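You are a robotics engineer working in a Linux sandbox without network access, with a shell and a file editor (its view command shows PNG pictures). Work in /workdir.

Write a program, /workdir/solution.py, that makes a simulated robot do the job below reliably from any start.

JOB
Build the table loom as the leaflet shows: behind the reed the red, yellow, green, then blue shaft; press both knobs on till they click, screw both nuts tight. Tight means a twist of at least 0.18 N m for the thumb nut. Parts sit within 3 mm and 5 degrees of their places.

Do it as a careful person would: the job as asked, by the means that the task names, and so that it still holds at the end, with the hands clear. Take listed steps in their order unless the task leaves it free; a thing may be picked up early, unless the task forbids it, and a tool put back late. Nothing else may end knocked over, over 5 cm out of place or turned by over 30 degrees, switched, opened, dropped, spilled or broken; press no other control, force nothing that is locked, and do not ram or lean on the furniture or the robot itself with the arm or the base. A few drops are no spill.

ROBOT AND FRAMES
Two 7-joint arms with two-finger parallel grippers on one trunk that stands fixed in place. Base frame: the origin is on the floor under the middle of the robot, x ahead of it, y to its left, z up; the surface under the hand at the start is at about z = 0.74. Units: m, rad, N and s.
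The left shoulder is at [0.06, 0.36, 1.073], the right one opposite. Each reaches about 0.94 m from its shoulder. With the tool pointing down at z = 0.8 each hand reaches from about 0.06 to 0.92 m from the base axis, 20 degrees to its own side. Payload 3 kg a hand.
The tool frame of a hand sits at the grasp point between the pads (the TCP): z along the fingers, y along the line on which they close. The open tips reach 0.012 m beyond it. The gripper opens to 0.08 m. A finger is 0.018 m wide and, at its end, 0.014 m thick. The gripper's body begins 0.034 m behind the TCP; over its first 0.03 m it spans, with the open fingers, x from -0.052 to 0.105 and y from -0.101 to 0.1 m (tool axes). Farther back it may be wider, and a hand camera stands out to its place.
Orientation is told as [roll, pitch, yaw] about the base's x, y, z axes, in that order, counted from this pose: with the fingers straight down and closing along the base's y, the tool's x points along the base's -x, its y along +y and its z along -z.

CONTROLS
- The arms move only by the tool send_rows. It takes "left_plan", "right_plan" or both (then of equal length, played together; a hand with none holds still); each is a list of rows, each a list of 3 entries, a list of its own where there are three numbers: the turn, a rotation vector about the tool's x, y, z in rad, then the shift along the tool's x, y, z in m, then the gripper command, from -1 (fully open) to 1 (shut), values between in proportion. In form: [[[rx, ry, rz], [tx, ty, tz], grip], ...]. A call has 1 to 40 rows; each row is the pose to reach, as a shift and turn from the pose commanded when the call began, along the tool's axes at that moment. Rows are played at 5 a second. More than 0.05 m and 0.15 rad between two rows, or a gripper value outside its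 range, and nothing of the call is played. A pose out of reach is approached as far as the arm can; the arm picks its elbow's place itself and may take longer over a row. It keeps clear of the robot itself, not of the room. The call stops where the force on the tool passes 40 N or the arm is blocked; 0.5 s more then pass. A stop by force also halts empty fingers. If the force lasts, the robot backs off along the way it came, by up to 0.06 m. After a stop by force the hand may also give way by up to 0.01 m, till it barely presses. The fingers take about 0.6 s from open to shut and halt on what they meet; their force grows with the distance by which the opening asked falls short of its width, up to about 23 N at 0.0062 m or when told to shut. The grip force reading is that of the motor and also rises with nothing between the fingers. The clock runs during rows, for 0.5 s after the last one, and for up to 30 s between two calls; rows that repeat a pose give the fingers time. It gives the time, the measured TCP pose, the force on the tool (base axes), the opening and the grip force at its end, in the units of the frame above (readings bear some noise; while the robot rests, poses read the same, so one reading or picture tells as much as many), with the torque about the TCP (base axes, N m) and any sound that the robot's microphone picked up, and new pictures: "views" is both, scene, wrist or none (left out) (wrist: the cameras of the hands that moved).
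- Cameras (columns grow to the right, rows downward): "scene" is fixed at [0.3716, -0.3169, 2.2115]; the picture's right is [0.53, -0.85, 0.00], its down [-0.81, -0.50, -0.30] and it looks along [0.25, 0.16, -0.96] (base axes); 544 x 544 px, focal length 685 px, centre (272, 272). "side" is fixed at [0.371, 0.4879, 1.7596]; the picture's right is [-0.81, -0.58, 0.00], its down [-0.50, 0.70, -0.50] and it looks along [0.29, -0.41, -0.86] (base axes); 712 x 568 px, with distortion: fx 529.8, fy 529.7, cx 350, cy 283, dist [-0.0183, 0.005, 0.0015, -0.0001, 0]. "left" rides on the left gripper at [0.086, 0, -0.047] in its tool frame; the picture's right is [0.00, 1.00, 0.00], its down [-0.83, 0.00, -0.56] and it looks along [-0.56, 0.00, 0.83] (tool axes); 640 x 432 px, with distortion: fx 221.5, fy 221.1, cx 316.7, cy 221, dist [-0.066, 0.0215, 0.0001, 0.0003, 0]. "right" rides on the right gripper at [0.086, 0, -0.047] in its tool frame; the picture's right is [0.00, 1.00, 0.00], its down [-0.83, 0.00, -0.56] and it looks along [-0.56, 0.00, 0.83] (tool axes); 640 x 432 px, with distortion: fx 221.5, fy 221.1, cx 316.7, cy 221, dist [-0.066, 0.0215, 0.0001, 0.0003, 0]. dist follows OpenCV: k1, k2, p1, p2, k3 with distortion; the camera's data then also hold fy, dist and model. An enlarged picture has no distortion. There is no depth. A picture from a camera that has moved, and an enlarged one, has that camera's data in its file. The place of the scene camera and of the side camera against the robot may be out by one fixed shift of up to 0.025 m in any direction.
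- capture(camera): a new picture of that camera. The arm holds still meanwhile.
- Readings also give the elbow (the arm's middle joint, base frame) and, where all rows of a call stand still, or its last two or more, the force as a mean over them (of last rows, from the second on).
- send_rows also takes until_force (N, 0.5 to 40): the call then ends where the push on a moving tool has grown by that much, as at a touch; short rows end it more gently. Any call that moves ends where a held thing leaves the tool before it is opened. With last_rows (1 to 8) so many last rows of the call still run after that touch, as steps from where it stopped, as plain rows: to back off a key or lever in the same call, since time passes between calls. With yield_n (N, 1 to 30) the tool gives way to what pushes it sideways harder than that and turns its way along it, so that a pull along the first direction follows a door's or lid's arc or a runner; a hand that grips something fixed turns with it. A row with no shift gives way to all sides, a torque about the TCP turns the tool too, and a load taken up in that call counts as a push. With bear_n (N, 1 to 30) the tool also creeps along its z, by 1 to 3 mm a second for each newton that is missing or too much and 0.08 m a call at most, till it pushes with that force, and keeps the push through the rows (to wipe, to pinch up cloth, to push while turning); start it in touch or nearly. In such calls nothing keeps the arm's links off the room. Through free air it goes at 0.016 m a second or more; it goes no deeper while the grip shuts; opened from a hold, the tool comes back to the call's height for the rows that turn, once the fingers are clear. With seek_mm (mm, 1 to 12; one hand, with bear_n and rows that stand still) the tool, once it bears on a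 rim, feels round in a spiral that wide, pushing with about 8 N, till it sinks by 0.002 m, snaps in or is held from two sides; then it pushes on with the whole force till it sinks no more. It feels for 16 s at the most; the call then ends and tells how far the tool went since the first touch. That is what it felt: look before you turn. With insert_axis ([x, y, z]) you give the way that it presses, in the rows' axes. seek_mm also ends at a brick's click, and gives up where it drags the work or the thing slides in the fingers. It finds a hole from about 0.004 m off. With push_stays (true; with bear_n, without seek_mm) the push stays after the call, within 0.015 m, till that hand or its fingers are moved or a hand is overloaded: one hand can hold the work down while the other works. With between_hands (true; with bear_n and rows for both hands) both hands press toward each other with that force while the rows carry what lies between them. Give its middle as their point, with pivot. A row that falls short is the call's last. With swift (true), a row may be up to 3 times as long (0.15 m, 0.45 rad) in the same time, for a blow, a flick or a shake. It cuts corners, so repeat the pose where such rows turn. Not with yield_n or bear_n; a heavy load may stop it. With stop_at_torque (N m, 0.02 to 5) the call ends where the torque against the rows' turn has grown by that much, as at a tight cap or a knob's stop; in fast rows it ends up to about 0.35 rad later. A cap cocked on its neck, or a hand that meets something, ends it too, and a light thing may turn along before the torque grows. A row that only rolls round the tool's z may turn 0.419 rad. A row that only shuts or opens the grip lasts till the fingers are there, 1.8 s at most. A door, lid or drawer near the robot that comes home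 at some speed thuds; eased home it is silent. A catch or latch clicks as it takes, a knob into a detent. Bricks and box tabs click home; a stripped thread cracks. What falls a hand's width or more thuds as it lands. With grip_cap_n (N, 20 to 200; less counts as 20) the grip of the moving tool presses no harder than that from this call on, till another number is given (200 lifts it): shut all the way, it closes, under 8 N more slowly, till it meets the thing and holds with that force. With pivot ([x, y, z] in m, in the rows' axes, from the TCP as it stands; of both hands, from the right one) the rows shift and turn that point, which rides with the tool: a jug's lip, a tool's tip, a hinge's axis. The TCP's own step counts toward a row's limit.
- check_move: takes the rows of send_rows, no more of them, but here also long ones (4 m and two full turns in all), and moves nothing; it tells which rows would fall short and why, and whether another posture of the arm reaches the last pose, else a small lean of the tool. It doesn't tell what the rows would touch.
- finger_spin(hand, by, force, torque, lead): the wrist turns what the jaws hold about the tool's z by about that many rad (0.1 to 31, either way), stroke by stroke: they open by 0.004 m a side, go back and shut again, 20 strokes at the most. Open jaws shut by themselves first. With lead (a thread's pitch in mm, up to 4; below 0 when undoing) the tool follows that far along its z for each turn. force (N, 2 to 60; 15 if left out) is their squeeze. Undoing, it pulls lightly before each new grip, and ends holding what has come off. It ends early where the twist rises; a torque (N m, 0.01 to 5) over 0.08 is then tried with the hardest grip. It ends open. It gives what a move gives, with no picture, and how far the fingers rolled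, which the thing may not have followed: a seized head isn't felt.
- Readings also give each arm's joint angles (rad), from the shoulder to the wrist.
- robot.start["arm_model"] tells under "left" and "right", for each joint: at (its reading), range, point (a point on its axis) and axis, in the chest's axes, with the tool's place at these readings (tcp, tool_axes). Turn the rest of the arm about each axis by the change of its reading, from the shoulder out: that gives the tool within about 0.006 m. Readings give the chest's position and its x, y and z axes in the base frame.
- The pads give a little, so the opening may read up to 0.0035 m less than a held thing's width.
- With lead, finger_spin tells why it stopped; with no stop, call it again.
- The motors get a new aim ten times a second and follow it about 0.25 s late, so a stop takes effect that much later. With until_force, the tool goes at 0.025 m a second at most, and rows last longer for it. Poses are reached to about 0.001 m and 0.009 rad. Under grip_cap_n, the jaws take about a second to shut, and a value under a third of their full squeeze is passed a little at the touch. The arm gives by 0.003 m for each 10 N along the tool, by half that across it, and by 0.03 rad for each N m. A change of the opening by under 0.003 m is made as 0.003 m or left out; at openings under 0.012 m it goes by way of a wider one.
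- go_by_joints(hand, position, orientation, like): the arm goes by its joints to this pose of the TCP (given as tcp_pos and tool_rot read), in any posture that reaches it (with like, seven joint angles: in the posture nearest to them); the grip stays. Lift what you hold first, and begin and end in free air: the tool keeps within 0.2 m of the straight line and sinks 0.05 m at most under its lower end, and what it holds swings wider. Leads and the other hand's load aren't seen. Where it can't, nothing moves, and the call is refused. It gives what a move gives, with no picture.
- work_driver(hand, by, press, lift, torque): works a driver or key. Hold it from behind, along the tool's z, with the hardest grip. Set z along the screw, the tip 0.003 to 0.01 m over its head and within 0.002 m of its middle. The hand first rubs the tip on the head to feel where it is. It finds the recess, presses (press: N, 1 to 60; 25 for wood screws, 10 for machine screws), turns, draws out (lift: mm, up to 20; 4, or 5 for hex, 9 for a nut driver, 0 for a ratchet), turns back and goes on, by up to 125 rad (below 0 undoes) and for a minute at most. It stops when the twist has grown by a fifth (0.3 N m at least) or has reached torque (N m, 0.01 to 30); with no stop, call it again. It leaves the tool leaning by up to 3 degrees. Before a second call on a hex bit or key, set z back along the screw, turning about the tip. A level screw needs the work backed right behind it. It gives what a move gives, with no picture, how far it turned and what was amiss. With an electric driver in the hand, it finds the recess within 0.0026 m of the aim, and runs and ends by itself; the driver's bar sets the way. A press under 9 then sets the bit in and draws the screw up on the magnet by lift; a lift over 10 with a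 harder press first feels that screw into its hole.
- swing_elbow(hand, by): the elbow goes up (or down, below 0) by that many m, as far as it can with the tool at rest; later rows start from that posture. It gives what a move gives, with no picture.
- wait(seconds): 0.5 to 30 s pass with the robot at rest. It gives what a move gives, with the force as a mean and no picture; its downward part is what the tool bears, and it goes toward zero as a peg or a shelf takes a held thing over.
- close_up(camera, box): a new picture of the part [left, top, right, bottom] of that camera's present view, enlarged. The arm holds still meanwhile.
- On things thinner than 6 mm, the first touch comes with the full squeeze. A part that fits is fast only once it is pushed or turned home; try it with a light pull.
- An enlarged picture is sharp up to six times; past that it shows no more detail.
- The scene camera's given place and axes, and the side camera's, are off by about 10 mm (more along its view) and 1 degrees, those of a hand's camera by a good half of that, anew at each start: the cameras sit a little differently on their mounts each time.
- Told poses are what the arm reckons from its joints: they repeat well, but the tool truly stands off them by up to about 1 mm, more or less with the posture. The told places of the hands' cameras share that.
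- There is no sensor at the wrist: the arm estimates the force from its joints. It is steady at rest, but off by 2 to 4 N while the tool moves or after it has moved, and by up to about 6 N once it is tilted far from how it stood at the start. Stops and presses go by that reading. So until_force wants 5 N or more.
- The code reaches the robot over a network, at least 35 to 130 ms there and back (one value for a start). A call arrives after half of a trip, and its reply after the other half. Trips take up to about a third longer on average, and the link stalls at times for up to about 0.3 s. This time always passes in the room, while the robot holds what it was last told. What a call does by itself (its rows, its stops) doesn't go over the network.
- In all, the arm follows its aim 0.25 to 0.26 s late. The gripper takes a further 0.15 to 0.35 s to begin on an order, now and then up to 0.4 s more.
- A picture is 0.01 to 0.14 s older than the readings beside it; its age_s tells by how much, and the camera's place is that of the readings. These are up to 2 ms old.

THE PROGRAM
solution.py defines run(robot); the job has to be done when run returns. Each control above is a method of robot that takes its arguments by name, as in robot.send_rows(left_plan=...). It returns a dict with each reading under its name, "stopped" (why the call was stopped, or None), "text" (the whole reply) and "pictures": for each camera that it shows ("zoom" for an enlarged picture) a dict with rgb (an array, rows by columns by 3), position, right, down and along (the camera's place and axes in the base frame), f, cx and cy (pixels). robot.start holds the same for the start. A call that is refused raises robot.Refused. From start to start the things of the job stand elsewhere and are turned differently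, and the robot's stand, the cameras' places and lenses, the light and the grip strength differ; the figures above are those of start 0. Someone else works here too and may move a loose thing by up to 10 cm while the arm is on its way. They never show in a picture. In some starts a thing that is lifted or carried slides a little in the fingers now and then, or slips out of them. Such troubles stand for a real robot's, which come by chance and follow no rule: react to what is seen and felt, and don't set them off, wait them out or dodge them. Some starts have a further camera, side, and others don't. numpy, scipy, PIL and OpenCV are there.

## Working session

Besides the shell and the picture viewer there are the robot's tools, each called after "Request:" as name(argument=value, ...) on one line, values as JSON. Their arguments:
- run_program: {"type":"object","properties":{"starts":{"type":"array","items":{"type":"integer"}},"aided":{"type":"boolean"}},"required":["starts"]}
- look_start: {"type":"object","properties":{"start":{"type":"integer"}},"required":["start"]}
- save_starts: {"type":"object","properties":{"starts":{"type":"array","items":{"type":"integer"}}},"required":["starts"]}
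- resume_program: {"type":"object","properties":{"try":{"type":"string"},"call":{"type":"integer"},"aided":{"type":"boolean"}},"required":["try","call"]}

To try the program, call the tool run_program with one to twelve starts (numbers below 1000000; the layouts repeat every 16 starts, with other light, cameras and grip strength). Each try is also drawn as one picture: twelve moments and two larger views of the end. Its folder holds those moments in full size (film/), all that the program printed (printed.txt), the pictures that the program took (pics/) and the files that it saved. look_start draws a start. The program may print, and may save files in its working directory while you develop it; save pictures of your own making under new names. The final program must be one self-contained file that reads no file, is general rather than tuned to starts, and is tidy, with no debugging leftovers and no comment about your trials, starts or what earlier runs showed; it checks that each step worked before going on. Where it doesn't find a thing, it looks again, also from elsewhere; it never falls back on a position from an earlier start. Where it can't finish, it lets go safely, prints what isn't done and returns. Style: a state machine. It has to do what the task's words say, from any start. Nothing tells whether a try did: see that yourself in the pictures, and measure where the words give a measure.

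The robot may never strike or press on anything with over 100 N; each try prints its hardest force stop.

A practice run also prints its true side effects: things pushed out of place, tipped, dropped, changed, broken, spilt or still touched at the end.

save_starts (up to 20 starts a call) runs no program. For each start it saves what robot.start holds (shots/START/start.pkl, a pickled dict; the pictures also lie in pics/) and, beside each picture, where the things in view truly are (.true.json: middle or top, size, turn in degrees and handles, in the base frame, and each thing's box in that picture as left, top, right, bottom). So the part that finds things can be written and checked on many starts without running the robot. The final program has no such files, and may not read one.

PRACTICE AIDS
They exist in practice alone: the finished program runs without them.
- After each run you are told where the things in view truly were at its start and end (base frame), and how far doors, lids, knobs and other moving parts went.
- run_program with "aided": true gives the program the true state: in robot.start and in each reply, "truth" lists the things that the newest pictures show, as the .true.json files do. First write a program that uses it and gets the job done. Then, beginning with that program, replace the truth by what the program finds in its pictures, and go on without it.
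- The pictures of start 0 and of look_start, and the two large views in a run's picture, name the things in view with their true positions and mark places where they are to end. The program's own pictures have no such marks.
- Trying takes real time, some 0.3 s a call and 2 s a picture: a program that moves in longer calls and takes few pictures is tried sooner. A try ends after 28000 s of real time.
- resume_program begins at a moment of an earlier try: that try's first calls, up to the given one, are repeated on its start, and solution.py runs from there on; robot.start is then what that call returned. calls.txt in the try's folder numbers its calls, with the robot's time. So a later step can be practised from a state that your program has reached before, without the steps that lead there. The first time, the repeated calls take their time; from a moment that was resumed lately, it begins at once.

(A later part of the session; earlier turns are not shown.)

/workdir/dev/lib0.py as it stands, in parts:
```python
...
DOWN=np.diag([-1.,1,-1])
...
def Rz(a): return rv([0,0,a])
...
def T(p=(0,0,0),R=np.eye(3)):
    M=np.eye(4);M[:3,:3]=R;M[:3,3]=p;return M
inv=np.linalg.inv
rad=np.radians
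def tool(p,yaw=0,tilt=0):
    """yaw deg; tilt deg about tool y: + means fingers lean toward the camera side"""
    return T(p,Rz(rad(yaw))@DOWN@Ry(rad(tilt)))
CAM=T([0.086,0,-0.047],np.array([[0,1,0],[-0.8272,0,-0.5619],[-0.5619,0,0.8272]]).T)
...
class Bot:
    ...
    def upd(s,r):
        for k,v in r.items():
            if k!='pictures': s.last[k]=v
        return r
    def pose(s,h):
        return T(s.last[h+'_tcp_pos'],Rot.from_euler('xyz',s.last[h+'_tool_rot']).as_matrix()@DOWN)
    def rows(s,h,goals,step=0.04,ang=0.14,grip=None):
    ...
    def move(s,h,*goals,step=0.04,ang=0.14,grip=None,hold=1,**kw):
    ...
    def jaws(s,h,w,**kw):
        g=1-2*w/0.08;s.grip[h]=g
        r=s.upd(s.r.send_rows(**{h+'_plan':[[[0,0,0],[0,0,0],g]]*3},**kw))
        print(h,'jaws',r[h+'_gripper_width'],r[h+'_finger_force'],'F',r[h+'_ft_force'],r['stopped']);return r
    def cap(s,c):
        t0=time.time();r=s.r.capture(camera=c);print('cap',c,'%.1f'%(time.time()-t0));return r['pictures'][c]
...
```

```bash
cd /workdir && cat src/30_view.py dev/lib0.py tools/dv.py tools/cam.py tools/montage.py
```

```text
# ---------------------------------------------------------------- fitting solids to pictures

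class View:
    """An enlarged, undistorted picture with the pose of its camera."""

    def __init__(self, picture, mount=None):
        self.rgb = np.asarray(picture["rgb"], np.float32)
        self.tone = cv2.GaussianBlur(np.sqrt(self.rgb + 8), (0, 0), 0.7)
        self.focal = float(picture["f"])
        self.centre = np.array([picture["cx"], picture["cy"]], float) - 0.5
        self.size = np.array(self.rgb.shape[1::-1])
        axes = np.array([picture["right"], picture["down"], picture["along"]], float).T
        self.told = shift(*picture["position"])
        self.told[:3, :3] = Rotation.from_matrix(axes).as_matrix()
        self.pose = self.told if mount is None else self.told @ mount
        self.own = []

    def pixel(self, seen):
        """Where points, given in the camera's frame, fall in the picture."""
        return seen[..., :2] / np.maximum(seen[..., 2:], 1e-3) * self.focal + self.centre

    def project(self, points):
        return self.pixel(apply(inverse(self.pose), points))

    def shows(self, pixels, margin=2):
        return np.all((pixels > margin) & (pixels < self.size - 1 - margin), -1)

    def sample(self, image, pixels):
        return cv2.remap(image, pixels.astype(np.float32), None, cv2.INTER_LINEAR, borderMode=cv2.BORDER_REPLICATE)

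    def hidden(self, points, others):
        """Which points are covered by the camera's own fingers or by other solids."""
        covered = np.zeros(len(points), bool)
        for shape, pose in list(others) + self.own:
            back = inverse(pose)
            covered |= shape.hides(apply(back, self.pose[:3, 3]), apply(back, points), 0.0007)
        return covered


class Sight:
    """The visible edges of one solid in one view, and the contrast across each of them."""

    def __init__(self, view, shape, pose, reach, others=(), keep=None):
        self.view = view
        local = inverse(view.pose) @ pose
        eye = inverse(local)[:3, 3]
        points, tangents = shape.outline(eye)
        seen = apply(local, points)
        pixels = view.pixel(seen)
        run = view.pixel(apply(local, points + 0.001 * tangents)) - pixels
        scale = view.focal / np.maximum(seen[:, 2], 1e-3)
        good = (seen[:, 2] > 0.02) & view.shows(pixels, 4) & (np.linalg.norm(run, axis=1) > 0.0002 * scale)
        if keep is not None:
            good &= keep(points)
        good[good] = ~shape.hides(eye, points[good])
        good[good] = ~view.hidden(apply(pose, points[good]), others)
        self.points, self.tangents, self.scale = points[good], tangents[good], scale[good]
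        run = unit(run[good])
        self.normals = run[:, ::-1] * [1, -1]
        self.start = np.sum(pixels[good] * self.normals, 1)
        self.count = int(good.sum())
        self.target, self.weight = self.start.copy(), np.zeros(self.count)
        if self.count:
            self.half = int(np.clip(reach * np.percentile(self.scale, 90), 3, 90)) + 2
            steps = np.arange(-self.half - 1, self.half + 2)
            line = pixels[good][:, None] + steps[:, None] * self.normals[:, None]
            tone = sum(view.sample(view.tone, line + k * run[:, None]) for k in (-1.5, 0, 1.5)) / 3
            self.slope = np.linalg.norm(tone[:, 2:] - tone[:, :-2], axis=2) * view.shows(line[:, 1:-1])
            rim = np.pad(self.slope, ((0, 0), (1, 1)), constant_values=np.inf)
            self.peaks = (self.slope >= rim[:, 2:]) & (self.slope > rim[:, :-2])
            self.strength = np.clip((self.slope - 0.15) / (self.slope + 0.5), 0, 1)

    def across(self, local):
        return np.sum(self.view.pixel(apply(local, self.points)) * self.normals, 1)

    def choose(self, local, width):
        """Takes for each edge point the clearest step in tone within about width of where it is expected."""
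        if not self.count:
            return
        expected = self.across(local) - self.start + self.half
        spread = np.maximum(width * self.scale, 1.0)[:, None]
        near = np.exp(-0.5 * ((np.arange(2 * self.half + 1) - expected[:, None]) / spread) ** 2)
        merit = self.strength * self.peaks * near
        rows, best = np.arange(self.count), np.clip(merit.argmax(1), 1, 2 * self.half - 1)
        before, top, after = (self.slope[rows, best + k] for k in (-1, 0, 1))
        fine = np.clip(0.5 * (before - after) / np.minimum(before - 2 * top + after, -1e-6), -0.5, 0.5)
        self.target = self.start + best + fine - self.half
        self.weight = self.strength[rows, best] * (merit[rows, best] > 0.02)

    def misses(self, local):
        """How far each edge point lies from its step, in units of the expected scatter."""
        return (self.across(local) - self.target) / np.hypot(0.4, 0.00015 * self.scale)

    def agreement(self, local):
        return (self.weight > 0.1) & (np.abs(self.misses(local)) < 2.5)


def solve(sights, place, spread, start=None, widths=(0.0015, 0.0008, 0.0004, 0.0003)):
    """Robust least squares. place(numbers, k) is the solid's pose in the camera of sight k.

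    spread tells how far each number is expected from zero. A width of None keeps the chosen steps.
    Returns the numbers and their standard errors.
    """
    spread = np.asarray(spread, float)
    free = np.flatnonzero(spread)
    numbers = np.zeros(len(spread)) if start is None else np.array(start, float)
    errors = spread.copy()
    used = [k for k, sight in enumerate(sights) if sight.count]
    if not used:
        return numbers, errors

    def misses(trial):
        return np.concatenate([sights[k].misses(place(trial, k)) for k in used])

    for width in widths:
        if width:
            for k in used:
                sights[k].choose(place(numbers, k), width)
        weight = np.concatenate([sights[k].weight for k in used])
        limit = max(1.5, (width or 0.003) / 0.0004)
        now = misses(numbers)
        slopes = np.stack([(misses(numbers + 1e-6 * np.eye(len(spread))[j]) - now) / 1e-6 for j in free], 1)
        step = np.zeros(len(free))
        for _ in range(5):
            trust = 0.1 * weight / (1 + ((now + slopes @ step) / limit) ** 2) ** 2
            normal = (slopes.T * trust) @ slopes + np.diag(spread[free] ** -2.0)
            step = -np.linalg.solve(normal, (slopes.T * trust) @ now + numbers[free] / spread[free] ** 2)
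        numbers[free] += step
        errors[free] = np.sqrt(np.diag(np.linalg.inv(normal)))
    return numbers, errors


def scan(sights, place, ranges):
    """Tries a grid of numbers (ranges: the values of each) and returns those under which the edges fit best."""
    grid = np.array(list(itertools.product(*ranges)), float)
    score = np.zeros(len(grid))
    for k, sight in enumerate(sights):
        if not sight.count:
            continue
        some = slice(None, None, 1 + sight.count // 350)
        zero = sight.across(place(np.zeros(len(ranges)), k))
        slopes = np.stack([(sight.across(place(1e-5 * e, k)) - zero) / 1e-5 for e in np.eye(len(ranges))])
        blur = max(0.8, 0.0005 * np.median(sight.scale))
        merit = (sight.strength * sight.peaks)[some].astype(np.float32)
        merit = np.minimum(cv2.GaussianBlur(merit, (0, 1), blur) * blur * 2.5, 0.8)
        merit[:, [0, -1]] = 0
        index = (grid @ slopes[:, some] + (zero - sight.start)[some] + sight.half + 0.5).astype(np.int32)
        score += merit[np.arange(len(merit)), np.clip(index, 0, 2 * sight.half)].sum(1) * some.step
    return grid[score.argmax()]


import numpy as np, cv2, time, pickle
from scipy.spatial.transform import Rotation as Rot
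np.set_printoptions(precision=4,suppress=True,linewidth=160)
DOWN=np.diag([-1.,1,-1])
def rv(v): return Rot.from_rotvec(v).as_matrix()
def Rz(a): return rv([0,0,a])
def Ry(a): return rv([0,a,0])
def Rx(a): return rv([a,0,0])
def T(p=(0,0,0),R=np.eye(3)):
    M=np.eye(4);M[:3,:3]=R;M[:3,3]=p;return M
inv=np.linalg.inv
rad=np.radians
def tool(p,yaw=0,tilt=0):
    """yaw deg; tilt deg about tool y: + means fingers lean toward the camera side"""
    return T(p,Rz(rad(yaw))@DOWN@Ry(rad(tilt)))
CAM=T([0.086,0,-0.047],np.array([[0,1,0],[-0.8272,0,-0.5619],[-0.5619,0,0.8272]]).T)
def lookat(target,dist,yaw,elev):
    """camera looks at target from dist; elev deg = 90 straight down; yaw = heading of view"""
    e=rad(elev);al=np.array([np.cos(e)*np.cos(rad(yaw)),np.cos(e)*np.sin(rad(yaw)),-np.sin(e)])
    out=[]
    for s in (1,-1):
        r=s*np.array([-np.sin(rad(yaw)),np.cos(rad(yaw)),0]);d=np.cross(al,r)
        out.append(T(np.array(target)-dist*al,np.array([r,d,al]).T)@inv(CAM))
    return out  # [0]: camera on the low side, [1]: camera on top
class Bot:
    def __init__(s,robot):
        s.r=robot;s.last=dict(robot.start);s.grip={'left':-1,'right':-1}
        for h in s.grip:
            if s.last.get(h+'_finger_force',0)>5: s.grip[h]=1
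            else: s.grip[h]=1-2*min(s.last[h+'_gripper_width'],0.08)/0.08
    def upd(s,r):
        for k,v in r.items():
            if k!='pictures': s.last[k]=v
        return r
    def pose(s,h):
        return T(s.last[h+'_tcp_pos'],Rot.from_euler('xyz',s.last[h+'_tool_rot']).as_matrix()@DOWN)
    def rows(s,h,goals,step=0.04,ang=0.14,grip=None):
        P0=s.pose(h);A=P0;rows=[]
        g=s.grip[h] if grip is None else grip
        for B in goals:
            w=Rot.from_matrix(A[:3,:3].T@B[:3,:3]).as_rotvec();d=B[:3,3]-A[:3,3]
            n=max(1,int(np.ceil(max(np.linalg.norm(d)/step,np.linalg.norm(w)/ang))))
            for k in range(1,n+1):
                rows.append(T(A[:3,3]+d*k/n,A[:3,:3]@rv(w*k/n)))
            A=B
        return rows,g
    def move(s,h,*goals,step=0.04,ang=0.14,grip=None,hold=1,**kw):
        poses,g=s.rows(h,goals,step,ang,grip);poses+=[poses[-1]]*hold;s.grip[h]=g
        while poses:
            P0=s.pose(h);n=20 if len(poses)>40 or np.linalg.norm(Rot.from_matrix(P0[:3,:3].T@poses[-1][:3,:3]).as_rotvec())>2.8 else 40
            ch,poses=poses[:n],poses[n:]
            pl=[]
            for B in ch:
                D=inv(P0)@B;pl.append([Rot.from_matrix(D[:3,:3]).as_rotvec().tolist(),D[:3,3].tolist(),g])
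            t0=time.time()
            r=s.upd(s.r.send_rows(**{h+'_plan':pl},**kw))
            if r['stopped']: print('STOP',r['stopped']);break
        E=inv(goals[-1])@s.pose(h)
        print(h,'t',r['t'],'real %.1f'%(time.time()-t0),'at',s.pose(h)[:3,3],'err mm',E[:3,3]*1e3,'deg',np.degrees(Rot.from_matrix(E[:3,:3]).as_rotvec()),'F',r[h+'_ft_force'],'w',r[h+'_gripper_width'],r[h+'_finger_force'])
        return r
    def jump(s,h,G,like=None):
        o=Rot.from_matrix(G[:3,:3]@DOWN).as_euler('xyz')
        kw={} if like is None else {'like':list(like)}
        try: r=s.upd(s.r.go_by_joints(hand=h,position=G[:3,3].tolist(),orientation=o.tolist(),**kw))
        except s.r.Refused as e: print('REFUSED',e);return None
        print(h,'jump t',r['t'],s.pose(h)[:3,3],r[h+'_joint angles'],r['stopped']);return r
    def jaws(s,h,w,**kw):
        g=1-2*w/0.08;s.grip[h]=g
        r=s.upd(s.r.send_rows(**{h+'_plan':[[[0,0,0],[0,0,0],g]]*3},**kw))
        print(h,'jaws',r[h+'_gripper_width'],r[h+'_finger_force'],'F',r[h+'_ft_force'],r['stopped']);return r
    def cap(s,c):
        t0=time.time();r=s.r.capture(camera=c);print('cap',c,'%.1f'%(time.time()-t0));return r['pictures'][c]
    def zoom(s,c,box):
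        t0=time.time();r=s.r.close_up(camera=c,box=[float(b) for b in box]);p=r['pictures']['zoom'];print('zoom',c,'%.1f'%(time.time()-t0),p['rgb'].shape,p['f'],p['cx'],p['cy']);return p
    def zoomat(s,h,pt,k):
        C=s.pose(h)@CAM;q=inv(C)@np.r_[pt,1];x=q[:2]/q[2];r2=x@x;x=x*(1-0.066*r2+0.0215*r2*r2)
        u,v=x*221.3+[316.7,221]
        u=np.clip(u,320/k,640-320/k);v=np.clip(v,216/k,432-216/k)
        return s.zoom(h,[u-320/k,v-216/k,u+320/k,v+216/k])
import sys,glob,pickle,json
sys.path.insert(0,'/workdir/tools')
from cam import load
from montage import montage
from PIL import Image
import numpy as np
np.set_printoptions(precision=4,suppress=True,linewidth=170)
def source(upto=99):
    return ''.join(open(f).read() for f in sorted(glob.glob('/workdir/src/*.py')) if int(f.split('/')[-1][:2])<=upto)
def draw(sight,local,img=None,k=2):
    import cv2
    v=sight.view
    if img is None: img=cv2.resize(v.rgb.astype(np.uint8),None,fx=k,fy=k,interpolation=cv2.INTER_CUBIC)
    if not sight.count: return img
    px=v.pixel(sight.points@local[:3,:3].T+local[:3,3]);ok=sight.agreement(local)
    for p,o in zip(px,ok): cv2.circle(img,tuple(int(round(a*16)) for a in ((p+0.5)*k-0.5)),16,(0,255,0) if o else (255,0,0),-1,shift=4)
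    return img
import json,numpy as np,cv2
from PIL import Image
np.set_printoptions(precision=4,suppress=True,linewidth=160)
def load(f):
    f=f.rsplit('.',1)[0] if f.endswith(('.png','.json')) else f
    p=json.load(open(f+'.json'));p={k:(np.array(v) if isinstance(v,list) else v) for k,v in p.items()}
    p['rgb']=np.array(Image.open(f+'.png').convert('RGB'));return p
def back(p,u,v,z):
    K=np.array([[p['f'],0,p['cx']],[0,p.get('fy',p['f']),p['cy']],[0,0,1.]])
    x=cv2.undistortPoints(np.array([[[u,v]]],float),K,np.array(p.get('dist',np.zeros(5)),float))[0,0]
    d=x[0]*p['right']+x[1]*p['down']+p['along'];return p['position']+d*(z-p['position'][2])/d[2]
import sys
from PIL import Image, ImageDraw
def montage(files,out,cols,scale=1.0,labels=None):
    ims=[Image.open(f).convert('RGB') if isinstance(f,str) else Image.fromarray(f) for f in files]
    w=int(max(i.width for i in ims)*scale);h=int(max(i.height for i in ims)*scale)
    rows=(len(ims)+cols-1)//cols
    M=Image.new('RGB',(w*cols,h*rows))
    d=ImageDraw.Draw(M)
    for k,i in enumerate(ims):
        M.paste(i.resize((int(i.width*scale),int(i.height*scale)),Image.LANCZOS),((k%cols)*w,(k//cols)*h))
        lab=labels[k] if labels else (files[k][-28:] if isinstance(files[k],str) else str(k))
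        d.text(((k%cols)*w+3,(k//cols)*h+3),str(lab),fill=(255,255,0),stroke_width=1,stroke_fill=(0,0,0))
    M.save(out)
if __name__=='__main__':
    montage(sys.argv[4:],sys.argv[1],int(sys.argv[2]),float(sys.argv[3]))
```

```bash
cd /workdir && cat dev/m3.py dev/e3.py && ls runs/007_start4/pics runs/006_start4/pics start0/pics && cat shots/4/pics/*scene*.true.json | head -80
```

```text
import sys;sys.path.insert(0,'tools')
from dv import *
exec(source(30))
def tickfit(sights,locs,S,sym=(1,1,0),radial=None):
    # regress residuals on offsets of each distinct coordinate + pose per view
    cols={};J=[];r=[];w=[];off=0;N=sum(s.count for s in sights)
    for k,(s,L) in enumerate(zip(sights,locs)):
        s.choose(L,0.0008);a=s.across(L);sl=slice(off,off+s.count);off+=s.count
        sig=np.hypot(0.4,0.00015*s.scale)
        r.append((s.target-a)/sig);w.append(s.weight)
        G=np.stack([(s.across(L@twist(1e-6*e))-a)/1e-3 for e in np.eye(6)],1)/sig[:,None]
        for j in range(6): cols.setdefault(('p',k,j),np.zeros(N))[sl]=G[:,j]*(1 if j<3 else 10)
        for ax in range(3):
            if radial is not None and ax!=radial: continue
            c=np.round(s.points[:,ax]*1e3,1);m=np.abs(s.tangents[:,ax])<1e-6
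            key=np.abs(c) if sym[ax] else c
            for v in np.unique(key[m]):
                mm=m&(key==v)
                if mm.sum()>3: cols.setdefault(('xyz'[ax],float(v)),np.zeros(N))[sl]=G[:,ax]*mm*(np.sign(c) if sym[ax] else 1)
        if radial is not None:
            q=s.points*(1-np.eye(3)[radial]);rr=np.round(np.linalg.norm(q,axis=1)*1e3,1)
            for v in np.unique(rr): cols.setdefault(('r',float(v)),np.zeros(N))[sl]=(G[:,:3]*unit(q)).sum(1)*(rr==v)
    keys=list(cols);A=np.stack([cols[k] for k in keys],1);r=np.concatenate(r);w=np.concatenate(w);x=np.zeros(len(keys))
    pr=np.array([1/1.0**2 if k[0]=='p' else 1/1.0**2 for k in keys])
    for lim in (6,4,3,2,2,2):
        t=w/(1+((r-A@x)/lim)**2)**2;x=np.linalg.solve((A.T*t)@A+np.diag(pr),(A.T*t)@r)
    print({k:round(k[1]+v,2).item() for k,v in sorted(zip(keys,x),key=lambda a:str(a[0][0])) if k[0]!='p'})
if __name__=='__main__':
    S=SHAPES['base']
    P='runs/007_start4/pics/'
    views=[View(load(P+n+'_zoom')) for n in ('004','006','009','011','014','016','019')]
    pose=upright(0.817,-0.155,0.74,-85*DEG)
    ims=[];sights=[];locs=[]
    for v in views:
        L=inverse(v.pose)@pose
        s=Sight(v,S,pose,0.02);pl=lambda n,k:L@twist(n)
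        n=scan([s],pl,[np.arange(-12,13)*MM]*2+[np.arange(-8,9,2)*MM,[0],[0],np.arange(-2,3)*0.5*DEG])
        for it in range(3):
            s=Sight(v,S,pose@twist(n),0.005)
            n,e=solve([s],pl,[.01,.01,.01,.02,.02,.02],n,widths=(0.003,0.002,0.001,0.0005))
        print(n*1e3,s.agreement(L@twist(n)).mean(),s.count)
        ims.append(draw(s,L@twist(n)));sights.append(s);locs.append(L@twist(n))
    tickfit(sights,locs,S,(1,0,0))
    for nv in (3,4,5,7):
        pl=lambda n,k: inverse(views[k].told@twist(n[:6]))@pose@twist(n[6:])
        n,e=solve(sights[:nv],pl,[.006]*3+[.01]*3+[.01,.01,.003,.002,.002,.02],widths=(None,None,None,0.001,0.0005,0.0003))
        print(nv,n*1e3,'\n  ',e*1e3,[round(s.agreement(pl(n,k)).mean(),2).item() for k,s in enumerate(sights)])
    for k,s in enumerate(sights):
        m,e=solve([s],lambda m,_:pl(n,k)@twist(m),[.003,.003,.003,0,0,.01]);print('   own',m*1e3)
    print(pose@twist(n[6:]));np.save('tmp/mountR4.npy',twist(n[:6]))
    montage([ims[0],ims[6]],'tmp/m1.png',2,0.75)
def run(robot):
    b=Bot(robot)
    B=np.array([0.817,-0.155,0.766])
    b.move('left',tool([0.45,0.45,1.1],0,0))
    print('== base views')
    for p,yaw,tilt in (([0.72,-0.16,0.98],0,0),([0.68,-0.2,1.0],90,0),([0.66,-0.16,1.02],170,25),([0.7,-0.1,1.0],60,10),([0.66,-0.12,1.0],-60,0)):
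        b.move('right',tool(p,yaw/2 if yaw>150 else yaw,0),tool(p,yaw,tilt))
        b.zoomat('right',B,1.5)
    for p in ([0.74,-0.25,0.88],[0.72,-0.1,0.88]):
        b.move('right',tool(np.array(p)+[0,0,0.1],0,0),tool(p,0,0))
        b.zoomat('right',[0.78,p[1]+(0.03 if p[1]>-0.2 else 0),0.766],2)
    b.move('right',tool([0.72,-0.1,1.0],0,0),tool([0.62,-0.44,1.0],0,0))
    print('== rack');b.zoomat('right',[0.84,-0.44,0.8],2);b.zoomat('right',[0.625,-0.47,0.76],1.6)
    S=np.array([0.55,-0.15,1.15])
    b.move('left',tool([0.45,0.3,1.1],0,0),lookat(S+[0,0,-0.05],0.27,-90,0)[0])
    def show(name,G,w,shots,lift=0.2):
        print('==',name)
        up=T([-0.03,0,lift])@G;near=T([0,0,0.03])@G
        b.move('right',T([0,0,0.12])@G,grip=1-2*w/0.08)
        b.move('right',near,G,step=0.02)
        b.jaws('right',0);b.cap('right')
        f0=robot.wait(seconds=0.5)['right_ft_force']
        b.move('right',T([0,0,0.12])@G,up,step=0.02)
        f1=robot.wait(seconds=1)['right_ft_force'];print('weight',np.array(f1)-f0)
        b.cap('right')
        for H,pts,k in shots:
            b.move('right',H)
            for q in pts: b.zoomat('left',S+q,k)
        b.move('right',tool(S,0),up,T([0,0,0.12])@G,near)
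        b.move('right',T([0,0,-0.002])@G,step=0.01,until_force=6)
        b.jaws('right',w)
        b.move('right',T([0,0,0.12])@G,up)
    show('roller',tool([0.588,-0.473,0.761],-90),0.05,[(tool(S,0),[[0,0,0]],2),(tool(S,0),[[-0.1,0,0],[0.1,0,0]],5)])
    show('shaft',tool([0.756,-0.44,0.844],-90),0.022,[(tool(S,0),[[0,0,-0.05]],3),(tool(S,-80),[[0,0,-0.05]],3)])
    show('post',tool([0.869,-0.579,0.906],9,-13),0.045,[(tool(S,9-9,-13),[[0,0,-0.07]],2),(tool(S,0,-13),[[0,0,0]],4.5),(tool(S,-90,-13),[[0,0,-0.07]],2),(tool(S,-90,-13),[[0,0,0]],4.5)],lift=0.25)
    b.move('right',tool([0.7,-0.5,1.12],0,0));b.zoomat('right',[0.885,-0.63,0.9],4)
runs/006_start4/pics:
000_left.json
000_left.png
000_right.json
000_right.png
000_scene.json
000_scene.png
000_side.json
000_side.png
012_left.json
012_left.png
014_zoom.json
014_zoom.png
016_zoom.json
016_zoom.png
031_left.json
031_left.png
033_zoom.json
033_zoom.png
035_zoom.json
035_zoom.png
049_left.json
049_left.png
052_zoom.json
052_zoom.png
053_zoom.json
053_zoom.png
055_zoom.json
055_zoom.png
056_zoom.json
056_zoom.png
071_left.json
071_left.png
073_zoom.json
073_zoom.png
076_zoom.json
076_zoom.png
090_left.json
090_left.png
092_zoom.json
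092_zoom.png
093_zoom.json
093_zoom.png
094_zoom.json
094_zoom.png
108_left.json
108_left.png
110_zoom.json
110_zoom.png
112_zoom.json
112_zoom.png

runs/007_start4/pics:
000_left.json
000_left.png
000_right.json
000_right.png
000_scene.json
000_scene.png
000_side.json
000_side.png
004_zoom.json
004_zoom.png
006_zoom.json
006_zoom.png
009_zoom.json
009_zoom.png
011_zoom.json
011_zoom.png
014_zoom.json
014_zoom.png
016_zoom.json
016_zoom.png
019_zoom.json
019_zoom.png
021_zoom.json
021_zoom.png
022_zoom.json
022_zoom.png
029_right.json
029_right.png
034_right.json
034_right.png
036_zoom.json
036_zoom.png
039_zoom.json
039_zoom.png
040_zoom.json
040_zoom.png
050_right.json
050_right.png
055_right.json
055_right.png
057_zoom.json
057_zoom.png
060_zoom.json
060_zoom.png
071_right.json
071_right.png
076_right.json
076_right.png
078_zoom.json
078_zoom.png
080_zoom.json
080_zoom.png
083_zoom.json
083_zoom.png
085_zoom.json
085_zoom.png
093_zoom.json
093_zoom.png

start0/pics:
000_left.json
000_left.png
000_right.json
000_right.png
000_scene.json
000_scene.png
000_side.json
000_side.png
{"time_s": 0.0, "things": [{"name": "loom base", "centre": [0.817, -0.155, 0.753], "size": [0.27, 0.324, 0.026], "yaw": -85.0, "tilt": 0, "foot_top_z": [0.74, 0.766], "box": [237, 198, 333, 309]}, {"name": "loom side", "centre": [0.815, 0.277, 0.79], "size": [0.016, 0.3, 0.1], "yaw": -84.0, "tilt": 0, "foot_top_z": [0.74, 0.84], "box": [126, 178, 150, 272]}, {"name": "breast beam", "centre": [0.84, 0.055, 0.753], "size": [0.268, 0.016, 0.026], "yaw": 0.0, "tilt": 0, "foot_top_z": [0.74, 0.766], "box": [206, 194, 227, 282]}, {"name": "castle post", "centre": [0.869, -0.579, 0.837], "size": [0.022, 0.106, 0.194], "yaw": -81.0, "tilt": 0, "foot_top_z": [0.74, 0.934], "box": [424, 216, 460, 270]}, {"name":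 "loom side", "centre": [0.852, 0.378, 0.79], "size": [0.016, 0.3, 0.1], "yaw": -87.0, "tilt": 0, "foot_top_z": [0.74, 0.84], "box": [91, 162, 123, 265]}, {"name": "breast beam", "centre": [0.78, 0.097, 0.753], "size": [0.268, 0.016, 0.026], "yaw": 0.0, "tilt": 0, "foot_top_z": [0.74, 0.766], "box": [189, 211, 210, 300]}, {"name": "castle post", "centre": [0.902, -0.688, 0.837], "size": [0.022, 0.106, 0.194], "yaw": -67.0, "tilt": 0, "foot_top_z": [0.74, 0.934], "box": [458, 209, 507, 264]}, {"name": "cloth roller", "centre": [0.588, -0.473, 0.761], "size": [0.031, 0.031, 0.264], "yaw": 0.0, "tilt": 90, "foot_top_z": [0.743, 0.779], "box": [342, 334, 438, 352]}, {"name": "warp roller", "centre": [0.662, -0.473, 0.761], "size": [0.031, 0.031, 0.264], "yaw": 180.0, "tilt": 90, "foot_top_z": [0.743, 0.779], "box": [345, 308, 439, 325]}, {"name": "red heddle shaft", "centre": [0.84, -0.44, 0.797], "size": [0.166, 0.006, 0.105], "yaw": -90.0, "tilt": 0, "foot_top_z": [0.745, 0.85], "box": [354, 242, 423, 260]}, {"name": "yellow heddle shaft", "centre": [0.756, -0.44, 0.797], "size": [0.166, 0.006, 0.105], "yaw": -90.0, "tilt": 0, "foot_top_z": [0.745, 0.85], "box": [352, 272, 421, 288]}, {"name": "green heddle shaft", "centre": [0.882, -0.44, 0.797], "size": [0.166, 0.006, 0.105], "yaw": -90.0, "tilt": 0, "foot_top_z": [0.745, 0.85], "box": [355, 227, 423, 246]}, {"name": "blue heddle shaft", "centre": [0.798, -0.44, 0.797], "size": [0.166, 0.006, 0.105], "yaw": -90.0, "tilt": 0, "foot_top_z": [0.745, 0.85], "box": [353, 257, 422, 273]}, {"name": "loom reed", "centre": [0.924, -0.44, 0.812], "size": [0.17, 0.008, 0.135], "yaw": -90.0, "tilt": 0, "foot_top_z": [0.745, 0.88], "box": [356, 209, 428, 233]}, {"name": "reed cap", "centre": [0.812, 0.14, 0.752], "size": [0.19, 0.022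, 0.024], "yaw": -2.0, "tilt": 0, "foot_top_z": [0.74, 0.764], "box": [176, 211, 198, 275]}, {"name": "castle top", "centre": [0.816, 0.202, 0.748], "size": [0.212, 0.044, 0.016], "yaw": -1.0, "tilt": 0, "foot_top_z": [0.74, 0.756], "box": [152, 205, 182, 275]}]}
```

Request:
look_start(start=4)

```text
t: 0.0
left_tcp_pos: [0.6238, 0.2267, 1.0366]
left_tool_rot: [0.0, 0.0, 0.002]
left_ft_force: [0.0, 0.0, 0.0]
left_wrist_torque: [0.0, 0.0, 0.0]
left_gripper_width: 0.0799
left_finger_force: 0.1
left_joint angles: [0.136, 0.127, 0.099, 2.0, -0.016, 1.014, 0.244]
left_elbow: [0.179, 0.3351, 1.3761]
right_tcp_pos: [0.3248, -0.6858, 1.027]
right_tool_rot: [0.0, 0.0, 0.0]
right_ft_force: [0.0, 0.0, 0.0]
right_wrist_torque: [0.0, 0.0, 0.0]
right_gripper_width: 0.0799
right_finger_force: 0.0
right_joint angles: [-0.895, -0.33, 0.007, 2.546, 0.003, 0.927, -0.892]
right_elbow: [0.0451, -0.3399, 1.399]
chest position: [-0.0, 0.0001, 1.073]
chest axes: [[1.0, 0.0, 0.0], [0.0, 1.0, 0.0], [0.0, 0.0, 1.0]]
pictures: runs/008_start4/pics/000_scene.png, runs/008_start4/pics/000_right.png, runs/008_start4/pics/000_left.png, runs/008_start4/pics/000_side.png
```

View /workdir/runs/008_start4/pics/000_scene.png

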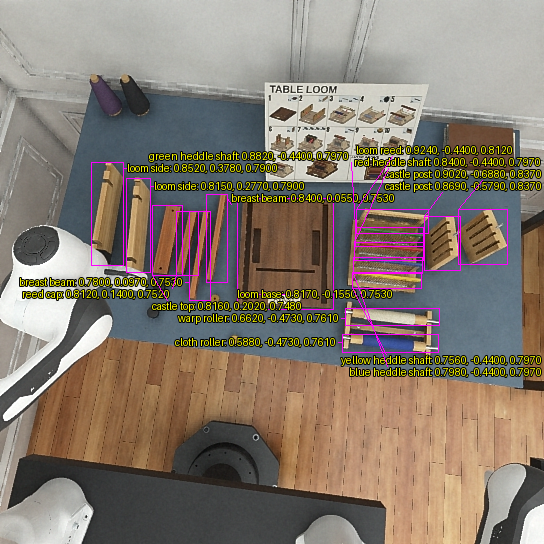

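View /workdir/runs/008_start4/pics/000_side.png

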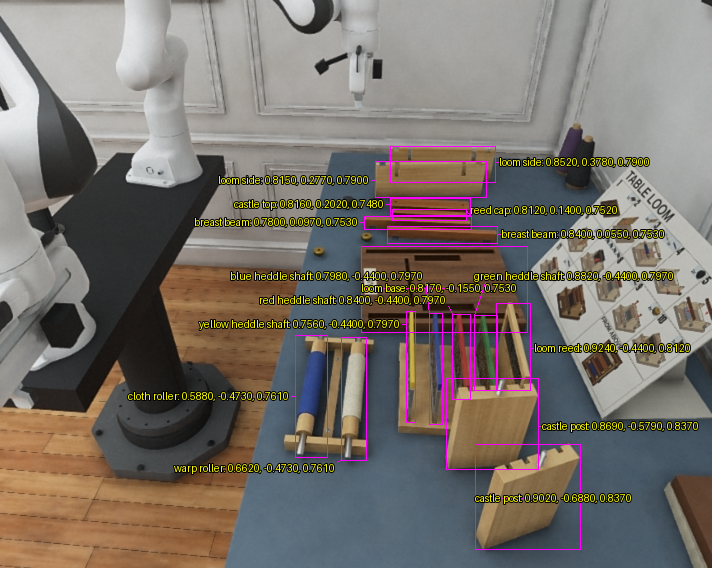

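```bash
cd /workdir && cat > dev/e4.py <<'EOF'
def run(robot):
    b=Bot(robot)
    print([k for k in robot.start.keys()])
    def cpose(h):
        p=robot.close_up(camera=h,box=[300,200,340,227])['pictures']['zoom']
        R=Rot.from_matrix(np.array([p['right'],p['down'],p['along']]).T).as_matrix()
        return T(p['position'],R)@inv(CAM)
    def six(D): return np.r_[D[:3,3]*1e3,Rot.from_matrix(D[:3,:3]).as_rotvec()*1e3]
    G=tool([0.65,0.05,0.95],-90,0)
    b.move('left',G)
    np.set_printoptions(precision=2)
    P0=b.pose('left')
    def rel(t,r=(0,0,0),n=1):
        A=b.pose('left')
        x=b.upd(robot.send_rows(left_plan=[[list(np.array(r)*1e-3),list(np.array(t)*1e-3),-1]]*n))
        print('cmd',t,r,'got',six(inv(A)@b.pose('left')),'F',x['left_ft_force'])
    rel((0,0,0));rel((0,0,0))
    for k in range(4): rel((0,0.3,0))
    for k in range(4): rel((0,-0.3,0))
    for k in range(3): rel((0,0,0),(0,0,2))
    for k in range(3): rel((0,0,0),(0,0,-2))
    for k in range(2): rel((0,0,0),(3,0,0))
    for k in range(2): rel((0,0,0),(-3,0,0))
    for k in range(2): rel((0,0,10))
    for k in range(2): rel((0,0,-10))
    rel((20,0,0));rel((-20,0,0));rel((0,20,0));rel((0,-20,0))
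    rel((0,0,0),(0,0,100));rel((0,0,0),(0,0,-100));rel((0,0,0),(0,100,0));rel((0,0,0),(0,-100,0))
    print('total',six(inv(P0)@b.pose('left')))
    np.set_printoptions(precision=4)
    b.move('left',tool([0.5,0.1,1.0],0,0))
    for y in (-0.2,0,0.17):
        for yaw,tilt in ((0,-90),(0,-55),(180,90),(180,55),(-180,55)):
            P0=b.pose('left');rows=[]
            for B in (tool([0.5,y,1.0],yaw/2,0),tool([0.5,y,1.0],yaw,0),tool([0.45,y,0.9],yaw,tilt),tool([0.46,y,0.82],yaw,tilt)):
                D=inv(P0)@B;rows.append([Rot.from_matrix(D[:3,:3]).as_rotvec().tolist(),D[:3,3].tolist(),-1])
            try: print(y,yaw,tilt,robot.check_move(left_plan=rows)['text'][:420])
            except robot.Refused as e: print('REF',e)
    b.move('left',tool([0.5,0.4,1.05],0,0))
    # drag
    B=T([0.816,-0.1547,0.74],Rz(rad(-85.5)))
    H=T([0.087,0.014,0.026],Rz(0))@T(R=DOWN)
    b.move('right',T([0,0,0.15])@B@H,grip=1-2*0.07/0.08)
    b.move('right',T([0,0,0.03])@B@H);b.cap('right')
    r=b.move('right',T([0,0,-0.008])@B@H,step=0.01,until_force=8);print(r['text'])
    b.move('right',T([0,0,0.002])@b.pose('right'),step=0.01)
    b.jaws('right',0.08);b.cap('right')
    for k in range(5):
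        r=b.move('right',T([-0.02,0,0])@b.pose('right'),step=0.005,hold=0);print(r['right_wrist_torque'])
    b.cap('right');b.cap('scene')
    for k in range(3):
        P=b.pose('right');c=(P@inv(H))[:3,3]
        r=b.move('right',T(c)@T(R=Rz(rad(-4)))@T(-c)@P,step=0.005,ang=0.02,hold=0);print(r['right_wrist_torque'])
    b.jaws('right',0.07)
    b.move('right',T([0,0,0.15])@b.pose('right'));b.cap('right')
EOF
cat dev/lib0.py dev/e4.py > solution.py
```

```text
(no output)
```

Request:
run_program(starts=[4])

```text
start 4: the program ran to its end; ended at 61 s after 70 calls; force stops 0; side effects: none; picture: runs/009_start4/film.png
truly, at the start (base frame, m): loom base middle [0.817, -0.155, 0.753], turned -85.0 degrees; loom side middle [0.815, 0.277, 0.79], turned -84.0 degrees; breast beam middle [0.84, 0.055, 0.753], turned 0.0 degrees; castle post middle [0.869, -0.579, 0.837], turned -81.0 degrees; loom side middle [0.852, 0.378, 0.79], turned -87.0 degrees; breast beam middle [0.78, 0.097, 0.753], turned 0.0 degrees; castle post middle [0.902, -0.688, 0.837], turned -67.0 degrees; cloth roller middle [0.588, -0.473, 0.761], turned 0.0 degrees; warp roller middle [0.662, -0.473, 0.761], turned 180.0 degrees; red heddle shaft middle [0.84, -0.44, 0.797], turned -90.0 degrees; yellow heddle shaft middle [0.756, -0.44, 0.797], turned -90.0 degrees; green heddle shaft middle [0.882, -0.44, 0.797], turned -90.0 degrees; blue heddle shaft middle [0.798, -0.44, 0.797], turned -90.0 degrees; loom reed middle [0.924, -0.44, 0.812], turned -90.0 degrees; reed cap middle [0.812, 0.14, 0.752], turned -2.0 degrees; castle top middle [0.816, 0.202, 0.748], turned -1.0 degrees
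truly, at the end (base frame, m): loom base middle [0.713, -0.157, 0.753], turned -96.0 degrees; loom side middle [0.815, 0.277, 0.79], turned -84.0 degrees; breast beam middle [0.84, 0.055, 0.753], turned 0.0 degrees; castle post middle [0.869, -0.579, 0.837], turned -81.0 degrees; loom side middle [0.852, 0.378, 0.79], turned -87.0 degrees; breast beam middle [0.78, 0.097, 0.753], turned 0.0 degrees; castle post middle [0.902, -0.688, 0.837], turned -67.0 degrees; cloth roller middle [0.588, -0.473, 0.761], turned 0.0 degrees; warp roller middle [0.662, -0.473, 0.761], turned -180.0 degrees; red heddle shaft middle [0.84, -0.44, 0.797], turned -90.0 degrees; yellow heddle shaft middle [0.756, -0.44, 0.797], turned -90.0 degrees; green heddle shaft middle [0.882, -0.44, 0.797], turned -90.0 degrees; blue heddle shaft middle [0.798, -0.44, 0.797], turned -90.0 degrees; loom reed middle [0.924, -0.44, 0.812], turned -90.0 degrees; reed cap middle [0.812, 0.14, 0.752], turned -2.0 degrees; castle top middle [0.816, 0.202, 0.748], turned -1.0 degrees
t_joint angles: [0.028, -0.298, -0.112, 2.447, -0.042, 0.991, -0.054]
left_elbow: [0.0459, 0.37, 1.399]
right_tcp_pos: [0.8367, -0.2391, 0.7625]
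right_tool_rot: [-0.002, 0.0, -1.496]
right_ft_force: [-1.0, 0.5, -1.7]
right_wrist_torque: [0.14, -0.07, 0.08]
right_gripper_width: 0.0699
right_finger_force: 0.1
right_joint angles: [0.031, 1.265, 0.246, 0.852, -0.269, 1.051, 1.74]
right_elbow: [0.3849, -0.3302, 1.092]
right joints allow a turn about the tool's z of: [0.349, -5.585]
chest position: [-0.0, 0.0001, 1.073]
chest axes: [[1.0, 0.0, 0.0], [0.0, 1.0, 0.0], [0.0, 0.0, 1.0]]
stopped in row 5 (right hand): the force on the tool changed by as much as was asked; the commanded pose now lies on the row's line, as far along as the tool got
right t 43.2 real 0.8 at [ 0.8367 -0.2395  0.7647] err mm [-0.3989 -0.0303 -0.1999] deg [-0. -0. -0.] F [-0.7, -0.8, -2.0] w 0.0699 0.1
right jaws 0.0777 0.0 F [0.9, -0.4, -2.0] None
cap right 0.6
right t 46.2 real 1.7 at [ 0.8176 -0.2398  0.7648] err mm [-0.3442  0.5761  0.0982] deg [-0.4011 -0.23    0.5726] F [6.0, -1.0, -2.1] w 0.0777 0.1
[0.58, 0.35, -0.36]
right t 47.7 real 2.0 at [ 0.7978 -0.2399  0.7649] err mm [-0.1129  0.1936 -0.0988] deg [0.1724 0.1128 0.5161] F [5.4, 0.0, -0.6] w 0.0777 0.1
[0.46, 0.36, -0.36]
right t 49.3 real 1.8 at [ 0.7771 -0.2407  0.7652] err mm [-0.7597 -0.7429 -0.3015] deg [ 0.1146  0.0001 -0.1146] F [2.5, -1.3, 1.3] w 0.0777 0.1
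[0.4, 0.35, -0.62]
right t 51.0 real 1.9 at [ 0.7576 -0.2413  0.7651] err mm [-0.6279  0.4645  0.1   ] deg [-0.1146 -0.      0.    ] F [4.5, -0.7, 0.1] w 0.0777 0.1
[0.5, 0.42, -0.62]
right t 52.5 real 2.0 at [ 0.7377 -0.2418  0.765 ] err mm [-0.5049  0.0708  0.1001] deg [ 0.1146 -0.1146 -0.0001] F [4.7, -0.4, -0.3] w 0.0777 0.1
[0.33, 0.74, -0.52]
cap right 0.8
cap scene 0.7
right t 54.0 real 1.7 at [ 0.7301 -0.2416  0.7651] err mm [ 1.2968 -1.5708 -0.1026] deg [-0.0019  0.1146 -1.8801] F [1.3, -1.9, 2.4] w 0.0777 0.1
[0.44, 0.2, 0.42]
right t 55.4 real 1.3 at [ 0.7241 -0.2427  0.765 ] err mm [-0.2041  0.0958  0.1   ] deg [-0.115  -0.229  -0.2187] F [-1.0, -1.4, -0.4] w 0.0777 0.0
[0.52, 0.16, 0.72]
right t 56.7 real 1.4 at [ 0.7182 -0.2425  0.7649] err mm [0.7066 0.1434 0.0975] deg [ 0.229   0.4011 -0.4477] F [-0.3, -0.4, 1.5] w 0.0777 0.1
[0.23, 0.2, 0.99]
right jaws 0.0707 0.0 F [-1.1, -2.6, -0.6] None
right t 60.4 real 1.3 at [ 0.7182 -0.2426  0.9148] err mm [ 0.7403 -0.5016 -0.4005] deg [-0.0573 -0.0002  0.1146] F [-1.1, 0.2, -0.4] w 0.0707 0.0
cap right 0.7
```

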